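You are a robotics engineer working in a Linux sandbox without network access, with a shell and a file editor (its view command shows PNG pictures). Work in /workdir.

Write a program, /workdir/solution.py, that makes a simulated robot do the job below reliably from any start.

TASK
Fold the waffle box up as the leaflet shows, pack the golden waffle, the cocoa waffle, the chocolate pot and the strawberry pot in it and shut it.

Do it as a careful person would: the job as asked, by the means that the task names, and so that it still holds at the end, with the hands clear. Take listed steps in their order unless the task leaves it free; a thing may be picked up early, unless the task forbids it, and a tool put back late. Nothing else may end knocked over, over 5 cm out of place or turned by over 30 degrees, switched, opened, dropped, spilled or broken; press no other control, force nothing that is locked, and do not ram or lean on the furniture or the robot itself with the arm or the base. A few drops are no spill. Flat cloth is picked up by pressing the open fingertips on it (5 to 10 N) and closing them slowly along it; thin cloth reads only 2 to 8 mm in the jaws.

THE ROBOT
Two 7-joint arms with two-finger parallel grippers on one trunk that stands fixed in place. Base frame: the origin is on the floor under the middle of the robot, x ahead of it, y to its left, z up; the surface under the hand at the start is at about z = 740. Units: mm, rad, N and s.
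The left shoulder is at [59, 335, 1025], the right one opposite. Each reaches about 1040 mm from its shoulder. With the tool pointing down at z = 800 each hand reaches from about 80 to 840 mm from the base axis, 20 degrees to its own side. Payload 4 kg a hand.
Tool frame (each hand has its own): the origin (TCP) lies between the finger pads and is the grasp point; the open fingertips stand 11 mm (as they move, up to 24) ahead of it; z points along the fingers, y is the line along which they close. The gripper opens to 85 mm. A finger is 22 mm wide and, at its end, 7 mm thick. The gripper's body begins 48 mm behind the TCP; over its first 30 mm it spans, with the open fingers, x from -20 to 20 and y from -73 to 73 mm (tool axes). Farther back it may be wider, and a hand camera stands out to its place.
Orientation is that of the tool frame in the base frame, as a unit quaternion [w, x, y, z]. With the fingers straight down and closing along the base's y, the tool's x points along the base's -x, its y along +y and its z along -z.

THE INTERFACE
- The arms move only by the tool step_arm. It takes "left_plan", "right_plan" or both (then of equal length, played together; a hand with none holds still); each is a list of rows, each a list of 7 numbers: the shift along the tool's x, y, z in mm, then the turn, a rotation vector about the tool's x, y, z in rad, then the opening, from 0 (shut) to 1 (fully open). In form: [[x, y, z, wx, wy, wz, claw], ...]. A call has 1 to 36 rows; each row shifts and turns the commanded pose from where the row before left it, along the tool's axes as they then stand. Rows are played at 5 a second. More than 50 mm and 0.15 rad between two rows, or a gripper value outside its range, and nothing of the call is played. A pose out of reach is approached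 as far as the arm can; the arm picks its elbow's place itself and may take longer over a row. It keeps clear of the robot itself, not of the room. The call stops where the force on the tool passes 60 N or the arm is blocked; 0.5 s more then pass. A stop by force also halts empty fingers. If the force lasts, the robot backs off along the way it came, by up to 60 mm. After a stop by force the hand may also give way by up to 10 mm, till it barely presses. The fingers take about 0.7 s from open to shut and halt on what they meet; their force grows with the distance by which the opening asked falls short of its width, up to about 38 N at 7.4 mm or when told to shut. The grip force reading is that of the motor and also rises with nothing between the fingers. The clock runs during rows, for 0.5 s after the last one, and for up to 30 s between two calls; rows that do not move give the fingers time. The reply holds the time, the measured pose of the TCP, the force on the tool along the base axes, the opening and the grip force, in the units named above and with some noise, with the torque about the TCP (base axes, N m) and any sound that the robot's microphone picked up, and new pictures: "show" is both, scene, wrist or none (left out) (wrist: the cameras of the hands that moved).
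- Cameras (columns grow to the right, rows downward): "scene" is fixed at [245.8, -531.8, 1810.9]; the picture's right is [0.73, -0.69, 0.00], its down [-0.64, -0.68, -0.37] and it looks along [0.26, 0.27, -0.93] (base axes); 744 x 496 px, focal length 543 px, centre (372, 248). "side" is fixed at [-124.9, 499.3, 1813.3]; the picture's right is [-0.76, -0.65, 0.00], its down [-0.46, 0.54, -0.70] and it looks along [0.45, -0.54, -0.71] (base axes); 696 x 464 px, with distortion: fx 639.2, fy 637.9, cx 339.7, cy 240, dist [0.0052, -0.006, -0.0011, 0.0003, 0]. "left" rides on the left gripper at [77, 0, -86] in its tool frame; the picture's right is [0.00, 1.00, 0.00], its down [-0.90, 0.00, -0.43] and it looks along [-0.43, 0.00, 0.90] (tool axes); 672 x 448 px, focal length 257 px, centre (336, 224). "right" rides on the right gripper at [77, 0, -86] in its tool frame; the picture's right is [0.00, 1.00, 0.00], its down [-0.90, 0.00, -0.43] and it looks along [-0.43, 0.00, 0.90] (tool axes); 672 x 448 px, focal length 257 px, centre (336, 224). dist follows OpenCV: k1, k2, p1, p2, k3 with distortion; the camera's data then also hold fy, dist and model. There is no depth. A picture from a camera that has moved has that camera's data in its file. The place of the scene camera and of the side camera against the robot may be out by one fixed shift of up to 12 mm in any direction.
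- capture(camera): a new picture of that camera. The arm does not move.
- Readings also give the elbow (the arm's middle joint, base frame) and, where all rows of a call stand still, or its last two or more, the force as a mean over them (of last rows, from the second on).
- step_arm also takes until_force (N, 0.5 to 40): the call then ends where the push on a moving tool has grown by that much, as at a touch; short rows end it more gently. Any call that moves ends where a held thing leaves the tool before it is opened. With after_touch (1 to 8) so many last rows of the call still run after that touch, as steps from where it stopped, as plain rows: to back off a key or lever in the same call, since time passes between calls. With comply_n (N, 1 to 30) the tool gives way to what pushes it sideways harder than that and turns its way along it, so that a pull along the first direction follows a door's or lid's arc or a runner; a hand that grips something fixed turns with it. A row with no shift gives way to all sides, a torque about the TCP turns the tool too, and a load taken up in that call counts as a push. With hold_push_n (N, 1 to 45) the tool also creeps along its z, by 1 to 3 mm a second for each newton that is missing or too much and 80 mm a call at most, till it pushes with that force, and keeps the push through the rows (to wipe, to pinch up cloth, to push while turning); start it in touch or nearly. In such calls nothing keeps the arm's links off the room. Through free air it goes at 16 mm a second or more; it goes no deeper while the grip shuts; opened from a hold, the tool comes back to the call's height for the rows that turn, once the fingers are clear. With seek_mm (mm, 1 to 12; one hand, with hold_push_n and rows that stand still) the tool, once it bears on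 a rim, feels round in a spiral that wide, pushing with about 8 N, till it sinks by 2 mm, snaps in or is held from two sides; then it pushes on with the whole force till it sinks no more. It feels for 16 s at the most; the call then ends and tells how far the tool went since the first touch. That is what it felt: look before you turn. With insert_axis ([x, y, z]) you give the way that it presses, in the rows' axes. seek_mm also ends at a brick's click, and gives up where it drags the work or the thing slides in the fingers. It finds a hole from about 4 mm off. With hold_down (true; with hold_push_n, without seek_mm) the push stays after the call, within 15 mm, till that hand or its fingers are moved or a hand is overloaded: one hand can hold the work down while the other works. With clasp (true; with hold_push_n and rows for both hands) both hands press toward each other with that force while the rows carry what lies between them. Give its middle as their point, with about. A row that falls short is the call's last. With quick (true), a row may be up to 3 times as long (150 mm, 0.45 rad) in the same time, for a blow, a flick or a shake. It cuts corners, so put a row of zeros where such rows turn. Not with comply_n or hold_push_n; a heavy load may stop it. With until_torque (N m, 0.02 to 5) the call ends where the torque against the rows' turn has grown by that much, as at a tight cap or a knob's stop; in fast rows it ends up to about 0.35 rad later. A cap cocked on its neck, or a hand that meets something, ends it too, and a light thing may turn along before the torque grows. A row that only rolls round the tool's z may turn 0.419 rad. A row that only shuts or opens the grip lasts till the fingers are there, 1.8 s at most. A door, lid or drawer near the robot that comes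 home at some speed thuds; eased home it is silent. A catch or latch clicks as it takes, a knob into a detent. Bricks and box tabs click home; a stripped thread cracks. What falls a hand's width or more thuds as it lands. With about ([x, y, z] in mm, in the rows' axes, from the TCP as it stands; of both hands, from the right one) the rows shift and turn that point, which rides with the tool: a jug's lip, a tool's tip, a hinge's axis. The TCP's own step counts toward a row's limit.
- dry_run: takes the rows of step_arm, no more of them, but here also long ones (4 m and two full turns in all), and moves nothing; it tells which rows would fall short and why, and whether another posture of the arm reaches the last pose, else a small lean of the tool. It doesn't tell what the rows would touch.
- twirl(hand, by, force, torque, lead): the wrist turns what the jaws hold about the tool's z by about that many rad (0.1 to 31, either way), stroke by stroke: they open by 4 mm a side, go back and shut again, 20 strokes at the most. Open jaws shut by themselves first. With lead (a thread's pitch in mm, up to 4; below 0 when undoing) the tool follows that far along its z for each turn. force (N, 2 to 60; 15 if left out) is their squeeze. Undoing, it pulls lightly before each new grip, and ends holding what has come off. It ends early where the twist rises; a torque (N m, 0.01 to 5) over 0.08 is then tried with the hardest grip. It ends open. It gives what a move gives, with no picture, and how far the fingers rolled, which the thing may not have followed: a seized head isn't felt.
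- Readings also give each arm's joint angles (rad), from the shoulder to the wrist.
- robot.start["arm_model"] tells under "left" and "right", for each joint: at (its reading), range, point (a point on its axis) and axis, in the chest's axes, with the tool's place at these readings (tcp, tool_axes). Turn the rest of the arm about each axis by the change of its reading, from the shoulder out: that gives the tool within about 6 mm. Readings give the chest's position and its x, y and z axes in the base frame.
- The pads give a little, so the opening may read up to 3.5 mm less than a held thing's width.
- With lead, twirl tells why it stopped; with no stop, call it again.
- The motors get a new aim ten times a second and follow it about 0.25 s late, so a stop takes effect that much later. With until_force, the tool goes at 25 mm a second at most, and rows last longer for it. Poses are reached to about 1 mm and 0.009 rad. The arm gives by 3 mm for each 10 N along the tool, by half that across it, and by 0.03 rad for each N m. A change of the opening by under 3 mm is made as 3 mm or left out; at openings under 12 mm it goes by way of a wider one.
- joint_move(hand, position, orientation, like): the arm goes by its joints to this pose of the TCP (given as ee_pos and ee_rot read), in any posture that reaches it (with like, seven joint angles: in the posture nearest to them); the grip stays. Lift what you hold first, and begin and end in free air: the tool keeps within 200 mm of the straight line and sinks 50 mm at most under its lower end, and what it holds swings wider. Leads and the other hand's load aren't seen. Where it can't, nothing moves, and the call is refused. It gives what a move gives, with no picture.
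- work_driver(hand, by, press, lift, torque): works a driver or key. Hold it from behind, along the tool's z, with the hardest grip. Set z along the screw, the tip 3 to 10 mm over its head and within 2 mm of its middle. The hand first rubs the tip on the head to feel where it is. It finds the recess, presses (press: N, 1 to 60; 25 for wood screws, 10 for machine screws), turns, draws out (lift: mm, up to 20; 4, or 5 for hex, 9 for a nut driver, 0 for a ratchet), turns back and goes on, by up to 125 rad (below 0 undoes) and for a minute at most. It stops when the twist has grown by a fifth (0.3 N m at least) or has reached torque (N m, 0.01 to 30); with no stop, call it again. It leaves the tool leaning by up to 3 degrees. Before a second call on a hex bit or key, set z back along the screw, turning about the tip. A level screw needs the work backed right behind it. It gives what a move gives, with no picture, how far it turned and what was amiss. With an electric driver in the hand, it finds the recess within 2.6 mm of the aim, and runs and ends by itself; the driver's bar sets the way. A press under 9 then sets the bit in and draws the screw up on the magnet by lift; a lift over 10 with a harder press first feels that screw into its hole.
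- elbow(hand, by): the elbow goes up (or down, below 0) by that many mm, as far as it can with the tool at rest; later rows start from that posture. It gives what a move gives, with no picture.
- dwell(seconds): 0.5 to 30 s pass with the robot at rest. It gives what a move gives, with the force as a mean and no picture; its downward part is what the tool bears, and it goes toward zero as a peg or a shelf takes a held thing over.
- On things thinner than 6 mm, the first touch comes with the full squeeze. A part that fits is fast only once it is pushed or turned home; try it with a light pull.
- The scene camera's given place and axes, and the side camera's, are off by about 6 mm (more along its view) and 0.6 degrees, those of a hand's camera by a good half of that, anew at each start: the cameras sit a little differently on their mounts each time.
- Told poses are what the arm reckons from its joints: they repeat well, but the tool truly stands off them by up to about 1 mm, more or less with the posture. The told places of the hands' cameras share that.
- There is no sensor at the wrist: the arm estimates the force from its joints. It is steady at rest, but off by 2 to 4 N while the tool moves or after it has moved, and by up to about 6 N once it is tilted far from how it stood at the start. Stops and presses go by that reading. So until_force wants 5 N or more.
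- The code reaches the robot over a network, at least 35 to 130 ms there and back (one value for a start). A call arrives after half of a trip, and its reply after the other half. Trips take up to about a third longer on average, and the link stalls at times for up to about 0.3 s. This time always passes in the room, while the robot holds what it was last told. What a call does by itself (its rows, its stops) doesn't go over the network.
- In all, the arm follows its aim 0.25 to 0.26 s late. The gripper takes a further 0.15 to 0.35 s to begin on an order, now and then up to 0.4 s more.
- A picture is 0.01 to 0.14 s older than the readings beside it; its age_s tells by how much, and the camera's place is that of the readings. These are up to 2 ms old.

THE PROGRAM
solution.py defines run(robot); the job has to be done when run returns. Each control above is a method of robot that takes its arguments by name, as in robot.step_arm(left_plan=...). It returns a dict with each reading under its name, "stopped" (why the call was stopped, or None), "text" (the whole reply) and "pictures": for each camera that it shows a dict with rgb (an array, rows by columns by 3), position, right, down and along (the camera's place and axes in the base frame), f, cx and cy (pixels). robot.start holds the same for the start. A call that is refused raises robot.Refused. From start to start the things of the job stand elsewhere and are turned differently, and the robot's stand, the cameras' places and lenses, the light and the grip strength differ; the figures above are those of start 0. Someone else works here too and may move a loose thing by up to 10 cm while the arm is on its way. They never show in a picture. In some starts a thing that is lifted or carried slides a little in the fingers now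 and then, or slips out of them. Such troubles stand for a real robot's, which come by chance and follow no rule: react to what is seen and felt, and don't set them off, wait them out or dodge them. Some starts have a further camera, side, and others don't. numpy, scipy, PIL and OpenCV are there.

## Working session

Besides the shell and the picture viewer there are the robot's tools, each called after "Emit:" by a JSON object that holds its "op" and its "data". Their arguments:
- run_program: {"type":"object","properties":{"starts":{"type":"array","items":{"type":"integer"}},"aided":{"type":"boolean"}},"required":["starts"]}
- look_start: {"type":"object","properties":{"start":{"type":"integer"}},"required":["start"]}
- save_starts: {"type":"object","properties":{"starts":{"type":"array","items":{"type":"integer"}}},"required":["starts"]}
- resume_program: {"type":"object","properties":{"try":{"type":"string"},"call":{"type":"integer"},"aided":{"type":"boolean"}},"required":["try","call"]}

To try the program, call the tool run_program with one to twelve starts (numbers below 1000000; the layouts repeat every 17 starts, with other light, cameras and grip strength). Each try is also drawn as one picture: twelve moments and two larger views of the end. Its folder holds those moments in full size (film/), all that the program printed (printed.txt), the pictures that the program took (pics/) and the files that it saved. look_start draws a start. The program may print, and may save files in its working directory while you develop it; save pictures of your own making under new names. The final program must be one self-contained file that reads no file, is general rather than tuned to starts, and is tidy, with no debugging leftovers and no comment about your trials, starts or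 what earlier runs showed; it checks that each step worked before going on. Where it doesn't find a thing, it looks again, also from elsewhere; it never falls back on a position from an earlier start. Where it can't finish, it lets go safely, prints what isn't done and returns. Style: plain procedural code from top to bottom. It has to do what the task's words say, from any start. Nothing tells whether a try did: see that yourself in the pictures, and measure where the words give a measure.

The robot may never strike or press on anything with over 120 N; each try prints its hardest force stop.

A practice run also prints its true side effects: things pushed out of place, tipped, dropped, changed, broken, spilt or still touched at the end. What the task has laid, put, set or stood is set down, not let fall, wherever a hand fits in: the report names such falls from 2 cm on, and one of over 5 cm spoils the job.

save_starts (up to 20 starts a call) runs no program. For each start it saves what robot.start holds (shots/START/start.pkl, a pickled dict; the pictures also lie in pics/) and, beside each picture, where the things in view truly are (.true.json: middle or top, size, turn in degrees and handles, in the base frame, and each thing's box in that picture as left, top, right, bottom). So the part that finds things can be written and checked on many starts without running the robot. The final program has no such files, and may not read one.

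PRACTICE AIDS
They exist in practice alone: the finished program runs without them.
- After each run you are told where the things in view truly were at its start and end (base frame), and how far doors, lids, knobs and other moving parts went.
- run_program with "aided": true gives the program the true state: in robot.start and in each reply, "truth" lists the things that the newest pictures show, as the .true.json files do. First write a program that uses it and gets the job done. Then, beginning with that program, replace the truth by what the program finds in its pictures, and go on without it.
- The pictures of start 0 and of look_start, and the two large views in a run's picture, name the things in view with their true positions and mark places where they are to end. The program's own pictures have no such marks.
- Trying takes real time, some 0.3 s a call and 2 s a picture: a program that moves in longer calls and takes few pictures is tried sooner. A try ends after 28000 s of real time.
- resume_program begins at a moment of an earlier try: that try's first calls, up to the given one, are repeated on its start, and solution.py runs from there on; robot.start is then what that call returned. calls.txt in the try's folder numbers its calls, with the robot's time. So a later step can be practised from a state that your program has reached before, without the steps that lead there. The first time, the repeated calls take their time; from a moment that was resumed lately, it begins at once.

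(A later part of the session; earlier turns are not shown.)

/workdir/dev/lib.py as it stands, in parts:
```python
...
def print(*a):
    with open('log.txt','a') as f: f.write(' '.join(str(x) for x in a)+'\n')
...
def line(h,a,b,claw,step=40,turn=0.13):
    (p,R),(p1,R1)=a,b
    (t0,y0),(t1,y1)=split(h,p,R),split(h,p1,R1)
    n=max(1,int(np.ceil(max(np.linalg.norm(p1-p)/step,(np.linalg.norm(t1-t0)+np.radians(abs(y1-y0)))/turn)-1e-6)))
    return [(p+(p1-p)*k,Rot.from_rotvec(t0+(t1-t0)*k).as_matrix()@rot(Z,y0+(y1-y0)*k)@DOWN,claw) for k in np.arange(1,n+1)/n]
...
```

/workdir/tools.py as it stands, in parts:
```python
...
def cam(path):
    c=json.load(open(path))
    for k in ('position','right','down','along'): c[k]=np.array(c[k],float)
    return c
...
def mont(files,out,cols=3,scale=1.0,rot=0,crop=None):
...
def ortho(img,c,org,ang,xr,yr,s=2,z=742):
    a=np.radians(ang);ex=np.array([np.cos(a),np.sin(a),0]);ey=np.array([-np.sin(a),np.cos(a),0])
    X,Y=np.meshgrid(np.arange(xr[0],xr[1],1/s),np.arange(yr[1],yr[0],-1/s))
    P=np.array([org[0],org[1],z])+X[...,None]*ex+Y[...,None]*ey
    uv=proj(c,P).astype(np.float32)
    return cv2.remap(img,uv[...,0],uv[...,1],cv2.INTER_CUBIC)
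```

Emit:
{"op": "resume_program", "data": {"try": "042_start12", "call": 116, "aided": true}}

```text
start 12: the program ran to its end; ended at 263 s after 10 calls; force stops 0; side effects: waffle box is still touched; picture: runs/043_start12/film.png
truly, at the start (base frame, mm): waffle box middle [427.0, -95.0, 741.0], turned 173.0 degrees; golden waffle middle [527.0, 274.0, 754.0], turned -84.0 degrees; waffle box inside top [427.0, -96.0, 742.0], turned 173.0 degrees; cocoa waffle middle [439.0, 272.0, 754.0], turned -93.0 degrees; chocolate pot middle [353.0, 312.0, 755.0], turned -89.0 degrees; strawberry pot middle [355.0, 228.0, 755.0], turned -89.0 degrees; waffle box right front ear middle [328.0, 38.0, 741.0], turned to -0.0 degrees (shut 90.0, open 0.0); waffle box front wall middle [442.0, 23.0, 741.0], turned to -0.0 degrees (shut 90.0, open 0.0); waffle box wall top middle [446.0, 53.0, 741.0], turned to -0.0 degrees (shut 90.0, open 0.0); waffle box inner wall middle [450.0, 81.0, 741.0], turned to -0.0 degrees (shut 90.0, open 0.0); waffle box right side middle [312.0, -80.0, 741.0], turned to -0.0 degrees (shut 90.0, open 0.0); order tray middle [442.0, 272.0, 746.0], turned -89.0 degrees; waffle box left front ear middle [557.0, 8.0, 741.0], turned to -0.0 degrees (shut 90.0, open 0.0); waffle box left side middle [542.0, -110.0, 741.0], turned to -0.0 degrees (shut 90.0, open 0.0); waffle box right back ear middle [298.0, -198.0, 741.0], turned to 0.0 degrees (shut 90.0, open 0.0); waffle box back wall middle [412.0, -213.0, 741.0], turned to -0.0 degrees (shut 90.0, open 0.0)
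truly, at the end (base frame, mm): waffle box middle [442.0, -177.0, 741.0], turned 175.0 degrees; golden waffle middle [527.0, 274.0, 754.0], turned -84.0 degrees; waffle box inside top [442.0, -178.0, 742.0], turned 175.0 degrees; cocoa waffle middle [439.0, 272.0, 754.0], turned -93.0 degrees; chocolate pot middle [353.0, 312.0, 755.0], turned -89.0 degrees; strawberry pot middle [355.0, 228.0, 755.0], turned -89.0 degrees; waffle box inner wall middle [449.0, -90.0, 769.0], turned to 92.1 degrees (shut 90.0, open 0.0); waffle box front wall middle [449.0, -85.0, 768.0], turned to 89.5 degrees (shut 90.0, open 0.0); waffle box wall top middle [449.0, -87.0, 795.0], turned to 87.1 degrees (shut 90.0, open 0.0); waffle box left front ear middle [509.0, -92.0, 768.0], turned to 89.6 degrees (shut 90.0, open 0.0); waffle box right front ear middle [390.0, -82.0, 768.0], turned to 89.6 degrees (shut 90.0, open 0.0); waffle box left side middle [530.0, -184.0, 768.0], turned to 89.1 degrees (shut 90.0, open 0.0); waffle box right side middle [353.0, -169.0, 768.0], turned to 89.1 degrees (shut 90.0, open 0.0); waffle box left back ear middle [494.0, -274.0, 768.0], turned to 83.9 degrees (shut 90.0, open 0.0); waffle box right back ear middle [374.0, -264.0, 768.0], turned to 83.1 degrees (shut 90.0, open 0.0); waffle box back wall middle [432.0, -295.0, 741.0], turned to 0.4 degrees (shut 90.0, open 0.0)
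truly, parts that move: waffle box right front ear turns from 90 (shut) to 0 (open) degrees: -0 at the start, -0 to 89.6 on the way, 89.6 at the end; waffle box front wall turns from 90 (shut) to 0 (open) degrees: -0 at the start, -0 to 89.5 on the way, 89.5 at the end; waffle box wall top turns from 90 (shut) to 0 (open) degrees: -0 at the start, -0 to 87.5 on the way, 87.1 at the end; waffle box inner wall turns from 90 (shut) to 0 (open) degrees: -0 at the start, -0 to 92.1 on the way, 92.1 at the end; waffle box right side turns from 90 (shut) to 0 (open) degrees: -0 at the start, -0 to 89.2 on the way, 89.1 at the end; waffle box left front ear turns from 90 (shut) to 0 (open) degrees: -0 at the start, -0 to 89.6 on the way, 89.6 at the end; waffle box left side turns from 90 (shut) to 0 (open) degrees: -0 at the start, -0 to 89.2 on the way, 89.1 at the end; waffle box right back ear turns from 90 (shut) to 0 (open) degrees: 0 at the start, 0 to 83.2 on the way, 83.1 at the end
```

```bash
cd /workdir; ./lg; ./last 4
```

```text
runs/043_start12
frame 441.6,-177.0,740.0 -4.6 5
#117 t=244 L p=0.2,23.6,143.3 err=0.2,0.2,-0.9 e=0.3 F=-2.0,-0.6,2.0 w=0.0
#118 t=246 L p=0.8,23.4,26.1 err=0.8,0.0,-0.4 e=0.3 F=-3.4,-1.5,1.1 w=0.0
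#119 t=247 L p=0.4,24.0,25.1 err=4.3,-3.7,13.5 e=1.2 F=-1.8,-1.6,18.3 w=0.0
#120 t=250 R p=-0.2,-316.8,40.9 err=-0.2,-0.1,-1.2 e=0.3 F=1.0,1.2,0.9 w=30.0
#121 t=252 R p=-0.2,-317.7,42.3 err=-0.2,-1.0,-0.3 e=0.3 F=0.9,-2.2,1.7 w=2.1
   grip 0,-0,76,74,96
#122 t=254 R p=0.2,-241.4,179.3 err=0.2,-0.9,-0.7 e=0.3 F=-0.6,-1.5,-0.7 w=2.1
   lifted 0,28,76,74,80
#124 t=260 R p=-0.5,-209.5,204.1 err=-0.5,-0.3,-0.2 e=0.3 F=-0.7,0.1,-0.7 w=30.0
   released 0,4,76,74,80
#125 t=263 R p=1.2,-331.1,221.2 err=1.2,-10.3,195.2 e=9.4 F=0.5,0.7,1.1 w=11.5 STOP stopped in row 10 (right hand): the arm was blocked; the commanded pose is now the measure the right forearm leant on something, up to 20 N
ABORT
#126 shot box [442.0, -177.0, 741.0] 175.0 tilt 0 bw=0 fw=90 iw=92 lbe=84 llw=76 ls=89 lf=87 rbe=83 rs=89 wt=87 
```

```bash
cd /workdir; tail -1 runs/043*/joints.jsonl; python3 -c "
from tools import *
import glob
f=sorted(glob.glob('runs/043_start12/film/*'));print(f)
mont([f[5],f[8],f[11]],'v/a.png',2,1)"
```

```text
{"left_ee_pos": [444.5, -153.0, 766.0], "left_ee_rot": [0.079, 0.996, -0.042, 0.003], "left_wrist_force": [-2.3, -0.4, 2.7], "left_wrist_torque": [0.44, -0.1, 0.03], "left_gripper_width": 0.0, "left_gripper_force": 24.8, "left_joint angles": [0.721, 0.956, -0.234, 1.323, 0.122, 0.759, -0.846], "left_elbow": [321.1, 108.0, 1267.8], "right_ee_pos": [416.3, -507.1, 961.2], "right_ee_rot": [-0.222, 0.975, -0.03, 0.009], "right_wrist_force": [0.6, 0.7, 1.1], "right_wrist_torque": [-0.2, 0.05, -0.09], "right_gripper_width": 11.5, "right_gripper_force": 1.4, "right_joint angles": [-1.033, 0.527, -0.457, 1.606, -0.166, 1.295, 0.607], "right_elbow": [162.0, -512.9, 1390.0]}
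['runs/043_start12/film/00_172s.png', 'runs/043_start12/film/01_184s.png', 'runs/043_start12/film/02_196s.png', 'runs/043_start12/film/03_196s.png', 'runs/043_start12/film/04_206s.png', 'runs/043_start12/film/05_219s.png', 'runs/043_start12/film/06_233s.png', 'runs/043_start12/film/07_247s.png', 'runs/043_start12/film/08_260s.png', 'runs/043_start12/film/09_260s.png', 'runs/043_start12/film/10_263s.png', 'runs/043_start12/film/11_263s.png']
```

View /workdir/v/a.png

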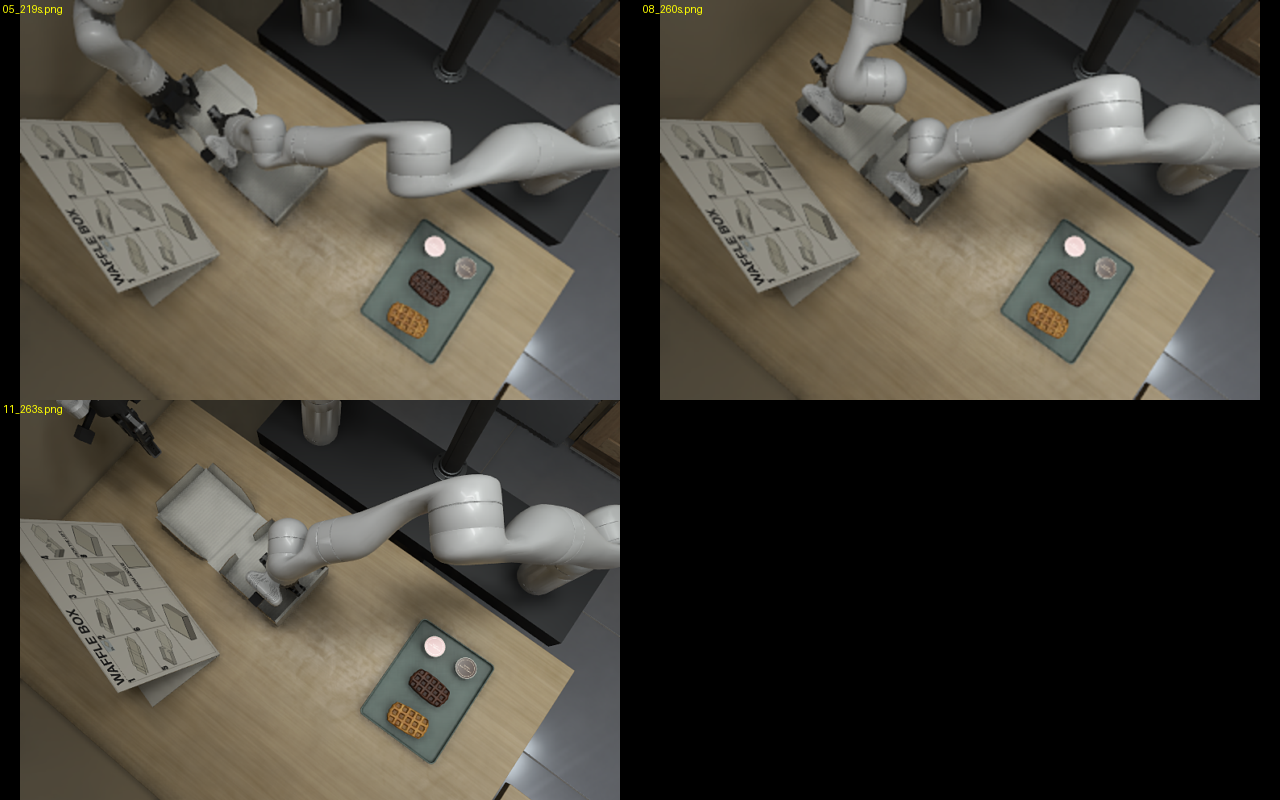

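```bash
cd /workdir
cat > /tmp/o.py <<'E'
import sys;sys.path.insert(0,'/workdir')
from tools import *
import pickle,os
fr=pickle.load(open('/workdir/frames.pkl','rb'));print(fr[0] if 0 in fr else fr)
ims=[]
for s in range(17):
    c=cam(f'/workdir/shots/{s}/pics/000_scene.json');im=np.array(Image.open(f'/workdir/shots/{s}/pics/000_scene.png').convert('RGB'))
    o=ortho(im,c,(0,0),0,(100,1000),(-1150,450),s=0.28,z=740)
    o=np.clip(o*1.3,0,255).astype(np.uint8)
    for y in range(-1100,450,100):
        r=int((450-y)*0.28);cv2.line(o,(0,r),(8 if y%500 else 25,r),(255,255,0),1)
    for x in range(100,1000,100):
        r=int((x-100)*0.28);cv2.line(o,(r,0),(r,8 if x%500 else 25),(255,255,0),1)
    cv2.putText(o,str(s),(200,30),0,0.8,(255,255,0),2);ims.append(Image.fromarray(o))
mont(ims,'/workdir/v/a.png',6,1)
E
python3 /tmp/o.py
```

```text
[(array([ 504.71530346, -320.85927228]), np.float64(4.397663892519184)), (array([ 495.26823359, -200.61492791]), np.float64(-7.174547794513215)), (array([ 492.20987525, -183.35919091]), np.float64(-28.649595392785958)), (array([ 457.78348769, -256.44084507]), np.float64(-6.657034039296499)), (array([ 409.47669403, -205.91388432]), np.float64(23.988253743867507)), (array([ 410.10834813, -227.24532962]), np.float64(-8.18664673358153)), (array([ 412.90251084, -225.66565986]), np.float64(-19.77299843209605)), (array([ 487.08169528, -274.24560974]), np.float64(4.404033150847989)), (array([ 543.69439806, -211.76643452]), np.float64(-15.7838344717096)), (array([364.81032298, -74.77798832]), np.float64(1.8611478469444314)), (array([ 480.33470046, -143.88276414]), np.float64(-24.011691271585864)), (array([ 539.35151544, -197.49081262]), np.float64(-9.046684308681343)), (array([427.07301807, -94.85906843]), np.float64(-7.461395618372726)), (array([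 535.05839691, -164.36498572]), np.float64(-7.279001605053337)), (array([ 453.87866213, -207.91515892]), np.float64(-23.721580580610386)), (array([ 480.17122177, -210.99713733]), np.float64(-9.159517895997816)), (array([ 499.37823659, -204.96260357]), np.float64(17.407108812734663))]
```

View /workdir/v/a.png

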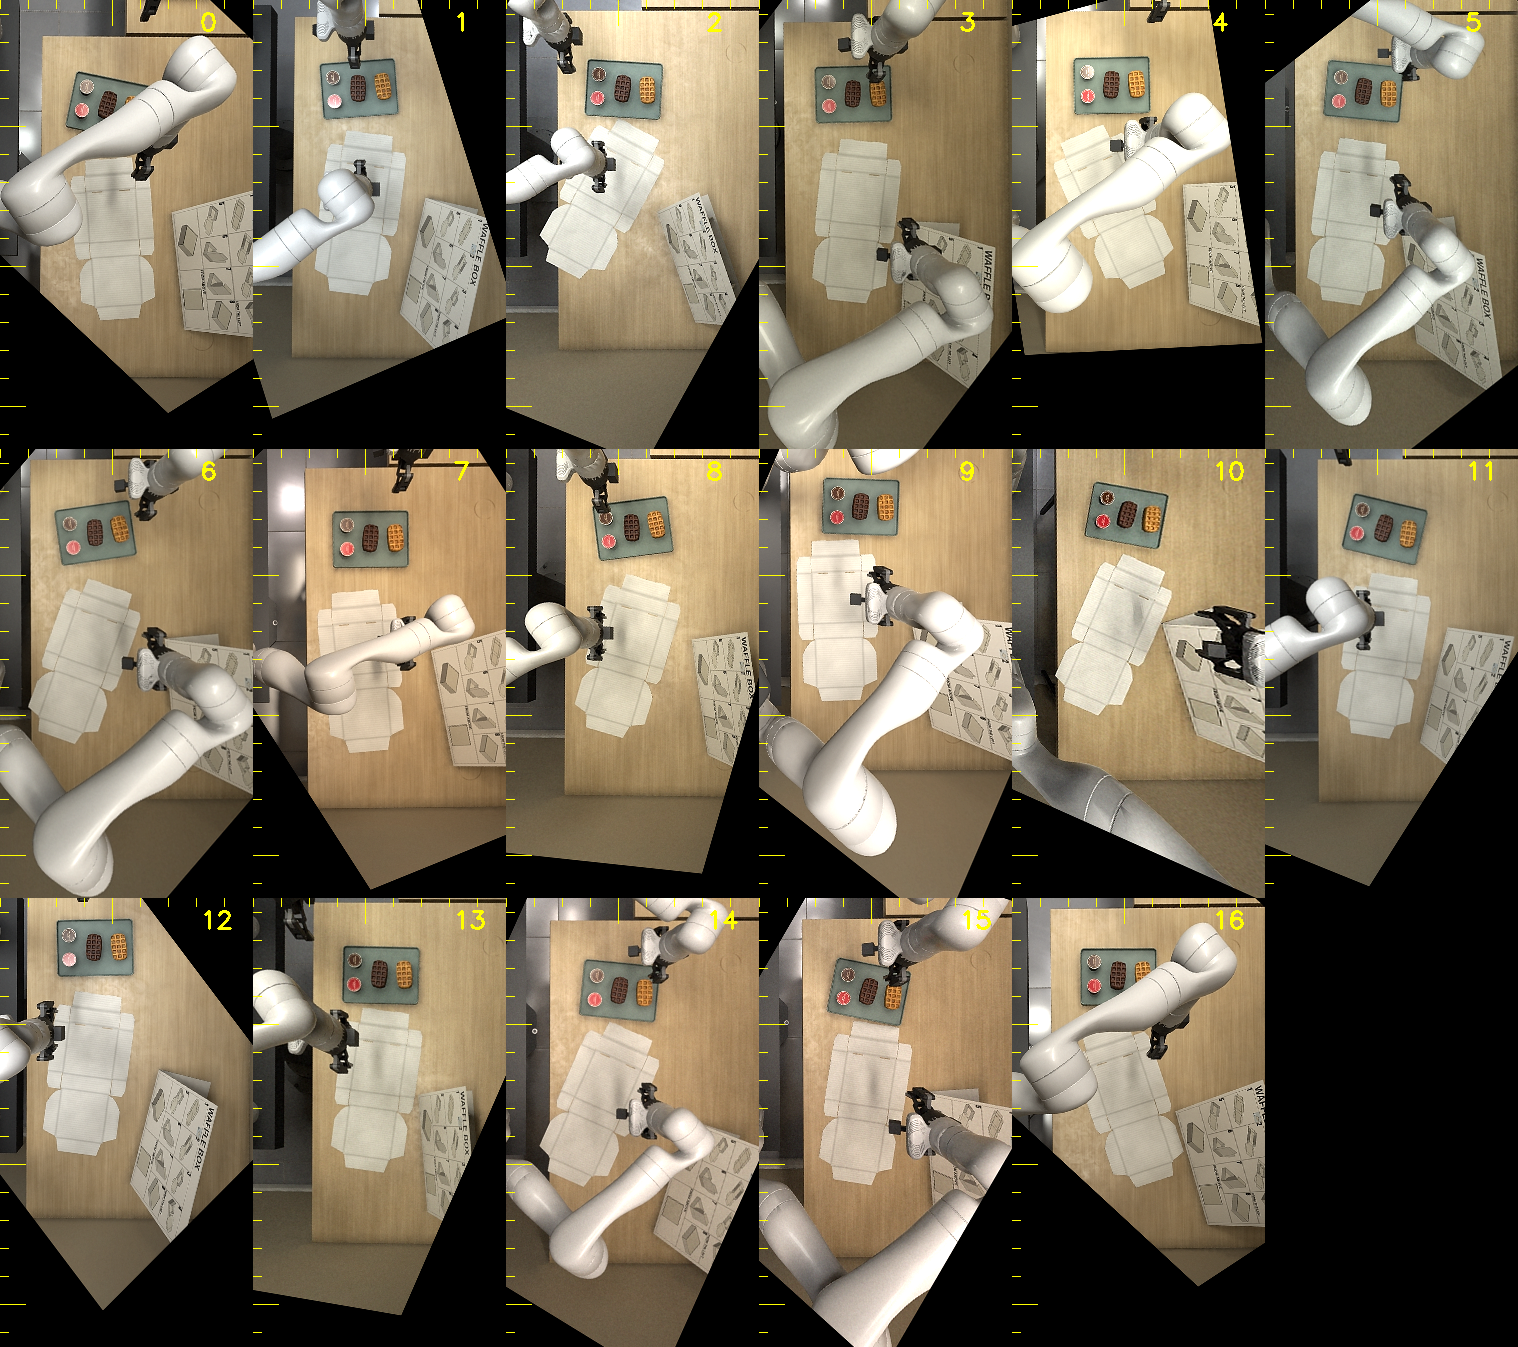

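```bash
cd /workdir; ls; cat mk; cat lg; cat last; wc -l dev/*.py; cat dev/lib.py
```

```text
__pycache__
dev
frames.pkl
kin.py
last
lg
mk
pics
runs
shots
solution.py
start0
tools.py
v
#!/usr/bin/env python3
import sys,pickle,base64,glob,os,py_compile
os.chdir('/workdir')
a=sys.argv[1:];res=None
if '-r' in a:
    i=a.index('-r');res=(a[i+1],int(a[i+2]));a=a[:i]
s='\n'.join(open(f).read() for f in a)
if res:
    d=glob.glob(f'runs/{res[0]}*')[0]
    f=open(glob.glob(d+'/**/state.pkl',recursive=True)[0],'rb');st=None
    while True:
        try: x=pickle.load(f)
        except EOFError: break
        if x['n']<=res[1]: st=x
    print(d,'state at',st['n']);st['n']=res[1]
    s=s.replace('RESUME=None','RESUME='+repr(base64.b64encode(pickle.dumps(st)).decode()))
open('solution.py','w').write(s);py_compile.compile('solution.py',doraise=True)
#!/bin/bash
cd /workdir; d=$(ls -d runs/* | tail -1); echo $d; cat $(find $d -name log.txt)
#!/usr/bin/env python3
import sys,glob
sys.path.insert(0,'/workdir')
from tools import *
d=sorted(glob.glob('/workdir/runs/*'))[-1];n=int(sys.argv[1]);sc=float(sys.argv[2]) if len(sys.argv)>2 else 1
fs=sorted(glob.glob(d+'/pics/*.png'))[-n:]
mont(fs,'/workdir/v/a.png',min(n,2 if n<5 else 3),sc)
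   16 dev/e1.py
   10 dev/e2.py
  168 dev/lib.py
  135 dev/lib_old.py
  167 dev/steps.py
  496 total
import numpy as np, re, json, time, pickle
RESUME=None
from scipy.spatial.transform import Rotation as Rot
np.set_printoptions(suppress=True)
S={'cmd':{}, 'claw':{'left':1.0,'right':1.0}, 'T':{}, 'n':0,'held':[]}
HANDS=('left','right')
SIGN={'left':1,'right':-1}
def rot(axis,deg):
    a=np.array(axis,float); return Rot.from_rotvec(a/np.linalg.norm(a)*np.radians(deg)).as_matrix()
X,Y,Z=np.eye(3)
DOWN=np.array([[-1,0,0],[0,1,0],[0,0,-1.]])
def V(*a): return np.array(a,float)
def cs(a): return np.cos(np.radians(a)),np.sin(np.radians(a))
def print(*a):
    with open('log.txt','a') as f: f.write(' '.join(str(x) for x in a)+'\n')
def pose(h):
    r=S['r'];q=r[h+'_ee_rot']
    return np.array(r[h+'_ee_pos'],float), Rot.from_quat([q[1],q[2],q[3],q[0]]).as_matrix()
def sync(h): S['cmd'][h]=pose(h)
def take(r):
    S['r']=r; S['n']+=1
    for t in r.get('truth') or []: S['T'][t['name']]=t
    return r
def begin(robot):
    S['robot']=robot; take(robot.start); S['n']=0
    S['model']=robot.start.get('arm_model')
    for h in HANDS:
        sync(h); w=S['r'][h+'_gripper_width']; S['claw'][h]=0.0 if w<4 else min(1.0,w/85)
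    if RESUME:
        import base64; S.update(pickle.loads(base64.b64decode(RESUME)))
def save():
    with open('state.pkl','ab') as f: pickle.dump({k:v for k,v in S.items() if k not in ('robot','r')},f)
def fk(h,q):
    m=S['model'][h];R=np.eye(3);t=np.array(S['r']['chest position'],float);pts=[];axs=[]
    for a,p,d in zip(np.array(m['axis'],float),np.array(m['point'],float),np.array(q)-m['at']):
        pts.append(R@p+t);axs.append(R@a)
        Q=Rot.from_rotvec(a*d).as_matrix()
        t=R@(p-Q@p)+t;R=R@Q
    return R@m['tcp']+t,R@np.array(m['tool_axes']).T,np.array(pts),np.array(axs)
def bearing(h,p,R):
    w=p-310*R[:,2]-V(60,335*SIGN[h],0)
    return np.degrees(np.arctan2(w[1],w[0]))
def split(h,p,R):
    ax=np.cross(-Z,R[:,2]); n=np.linalg.norm(ax)
    tilt=ax/n*np.arctan2(n,-R[2,2]) if n>1e-9 else np.zeros(3)
    F=Rot.from_rotvec(-tilt).as_matrix()@R
    lo=bearing(h,p,R)-10*SIGN[h]
    return tilt,(np.degrees(np.arctan2(-F[1,0],-F[0,0]))-lo)%360+lo
def ik(h,p,R,swivel=-20):
    b=bearing(h,p,R); yaw=split(h,p,R)[1]; s=SIGN[h]
    q=np.radians([-s*b+swivel*.7,35,swivel,90,0,60,s*(180-yaw+b)])
    for _ in range(60):
        p1,R1,pts,axs=fk(h,q)
        e=np.r_[p-p1,300*Rot.from_matrix(R@R1.T).as_rotvec()]
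        if np.linalg.norm(e)<0.5: break
        J=np.c_[np.cross(axs,p1-pts),300*axs].T;J[:,2]=0
        d=J.T@np.linalg.solve(J@J.T+200*np.eye(6),e)
        q=q+d*min(1,0.3/np.abs(d).max())
    return q,np.linalg.norm(e)
def line(h,a,b,claw,step=40,turn=0.13):
    (p,R),(p1,R1)=a,b
    (t0,y0),(t1,y1)=split(h,p,R),split(h,p1,R1)
    n=max(1,int(np.ceil(max(np.linalg.norm(p1-p)/step,(np.linalg.norm(t1-t0)+np.radians(abs(y1-y0)))/turn)-1e-6)))
    return [(p+(p1-p)*k,Rot.from_rotvec(t0+(t1-t0)*k).as_matrix()@rot(Z,y0+(y1-y0)*k)@DOWN,claw) for k in np.arange(1,n+1)/n]
def through(h,poses,claw=None,step=40,turn=0.14):
    claw=S['claw'][h] if claw is None else claw
    out=[];a=S['cmd'][h]
    for b in poses:
        claw=b[2] if len(b)>2 else claw
        out+=line(h,a,b[:2],claw,step,turn);a=b[:2]
    return out
def torows(a,path):
    out=[];p,R=a
    for p1,R1,c in path:
        out.append([float(x) for x in (*(R.T@(p1-p)),*Rot.from_matrix(R.T@R1).as_rotvec(),c)]);p,R=p1,R1
    return out
class Abort(Exception): pass
def play(paths,**opt):
    n=max(len(p) for p in paths.values())
    paths={h:p+[p[-1]]*(n-len(p)) for h,p in paths.items()}
    for i in range(0,n,36):
        o=dict(opt)
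        if i+36<n: o.pop('show',None)
        r=take(S['robot'].step_arm(**{h+'_plan':torows(S['cmd'][h],p[i:i+36]) for h,p in paths.items()},**o))
        for h,p in paths.items():
            e=p[i:i+36][-1]; S['cmd'][h]=e[:2]; S['claw'][h]=e[2]
        log(paths)
        if r['stopped'] or 'hold_push_n' in opt:
            for h in (HANDS if r['stopped'] else paths):
                if h in paths or h not in S['held']: sync(h)
        S['held']=[h for h in S['held'] if h not in paths]+(list(paths) if opt.get('hold_down') else [])
        save()
        if r['stopped'] and 'left the tool' in r['stopped'] and not S.get('carry'):
            k=i+int(re.search(r'row (\d+)',r['stopped'])[1])-1
            return play({h:through(h,p[k:]) for h,p in paths.items()},**opt)
        if 'out of reach' in r['text'] or (r['stopped'] and 'until_force' not in opt): raise Abort
        if r['stopped']: break
    return r
def f1(v,n=1): return ','.join(f'{x:.{n}f}' for x in v)
def log(hs):
    if S.get('quiet'): return
    r=S['r'];s=f"#{S['n']} t={r['time']:.0f}"
    for h in hs:
        p,R=pose(h);c,Rc=S['cmd'][h]
        B=S.get('B',(V(0,0,0),np.eye(3)))
        s+=f" {h[0].upper()} p={f1(B[1].T@(p-B[0]))} err={f1(B[1].T@(p-c))} e={np.degrees(Rot.from_matrix(Rc.T@R).magnitude()):.1f} F={f1(B[1].T@np.array(r[h+'_wrist_force']))} w={r[h+'_gripper_width']}"
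        if S.get('q'): s+=' q='+f1(np.degrees(r[h+'_joint angles']),0)
    if r['stopped']: s+=' STOP '+str(r['stopped'])[:90]
    ex=[l[:200] for l in r['text'].split('\n') if not l.startswith(('time:','left_','right_','chest','stopped in','left joints allow','right joints allow','stops so far'))]
    print(s,*ex)
    with open('joints.jsonl','a') as f: f.write(json.dumps({k:v for k,v in r.items() if k.startswith(('left_','right_'))})+'\n')
def go(h,*poses,claw=None,step=40,turn=0.14,**opt):
    return play({h:through(h,poses,claw,step,turn)},**opt)
def jump(h,p,R,swivel=-20):
    q,e=ik(h,p,R,swivel);x=Rot.from_matrix(R).as_quat()
    print('jump',h,f1(np.degrees(q),0),round(e,1))
    take(S['robot'].joint_move(hand=h,position=[float(v) for v in p],orientation=[float(v) for v in (x[3],*x[:3])],like=[float(v) for v in q]))
    S['cmd'][h]=(p,R);S['held']=[k for k in S['held'] if k!=h];log([h]);save()
def shot(*cams):
    seen={}
    for c in cams or ('scene',):
        r=S['robot'].capture(camera=c); S['n']+=1
        for t in r.get('truth') or []: S['T'][t['name']]=t; seen[t['name']]=t
    s=f"#{S['n']} shot "; S['seen']=list(seen.values())
    for n in sorted(seen):
        t=seen[n]
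        if 'now' in t: s+=f"{''.join(w[0] for w in n[11:].split())}={t['now']:.0f} "
        elif n=='waffle box': s+=f"box {t['centre']} {t['yaw']} tilt {t['tilt']} "
    print(s); save()
def dwell(t):
    take(S['robot'].dwell(seconds=t)); save()
PIV={'waffle box back wall':(0,-92),'waffle box front wall':(0,92),'waffle box left side':(88.4,0),'waffle box right side':(-88.4,0)}
def true_frame(things=None):
    T={t['name']:t for t in (things or S.get('seen') or S['r']['truth'])}
    A=[(0,0)];B=[T['waffle box']['centre'][:2]]
    for k,v in PIV.items():
        if k in T: A.append(v);B.append(T[k]['pivot'][:2])
    A=np.array(A,float);B=np.array(B,float);a0,b0=A.mean(0),B.mean(0);A=A-a0;B=B-b0
    an=np.degrees(np.arctan2((A[:,0]*B[:,1]-A[:,1]*B[:,0]).sum(),(A*B).sum())) if len(A)>2 else T['waffle box']['yaw']+180
    R=rot(Z,an);S['B']=(V(*b0,740.0)-R@V(*a0,0),R);print('frame',f1(S['B'][0]),round(an,1),len(A))
def W(u,v,w): return S['B'][0]+S['B'][1]@V(u,v,w)
def ori(yaw=0,lean=0,toward=0):
    "tool down, turned by yaw; then the wrist leans by lean toward the compass direction (box frame)"
    d=rot(Z,toward)@X
    return S['B'][1]@rot(np.cross(Z,d),lean)@rot(Z,yaw)@DOWN
def tip(P,R,x=0,y=0,z=24.4):
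    return (P-R@V(x,y,z),R)
def still(h,n=3,**opt): return play({h:[(*S['cmd'][h],S['claw'][h])]*n},**opt)
def hold(h,u,v,R,N=40):
    go(h,tip(W(u,v,15),R),claw=0)
    go(h,tip(W(u,v,1),R),step=5)
    still(h,4,hold_push_n=N,hold_down=True,insert_axis=[float(x) for x in R.T@-Z])
def tipz(w): return -32.8+np.sqrt(57.5**2-(w/2-5.7)**2)
def padpose(hinge,out,yaw,lean=2.5,w=60,roll=0):
    "returns f(angle, radius) -> tool pose whose outer pad's tip edge lies on that arc; out = compass direction"
    d=rot(Z,out)@X
    R=rot(S['B'][1]@d,roll)@ori(yaw,lean,out)
    side=np.sign((S['B'][1]@d)@R[:,1]);x=11*np.sign(-R[2,0]) if roll else 0
    def f(a,r,dz=0):
        a=np.radians(a); P=V(*hinge,0.2+dz)+r*(np.cos(a)*d+np.sin(a)*Z)
        return (*tip(W(*P),R,x,w/2*side,tipz(w)),w/85)
    return f
def unhold(h,z=120):
    p,R=S['cmd'][h]; go(h,(p+30*Z,R),(p+z*Z,R)); sync(h)
def run(robot):
    begin(robot)
    try: main()
    except Abort: print('ABORT'); shot('scene')
```

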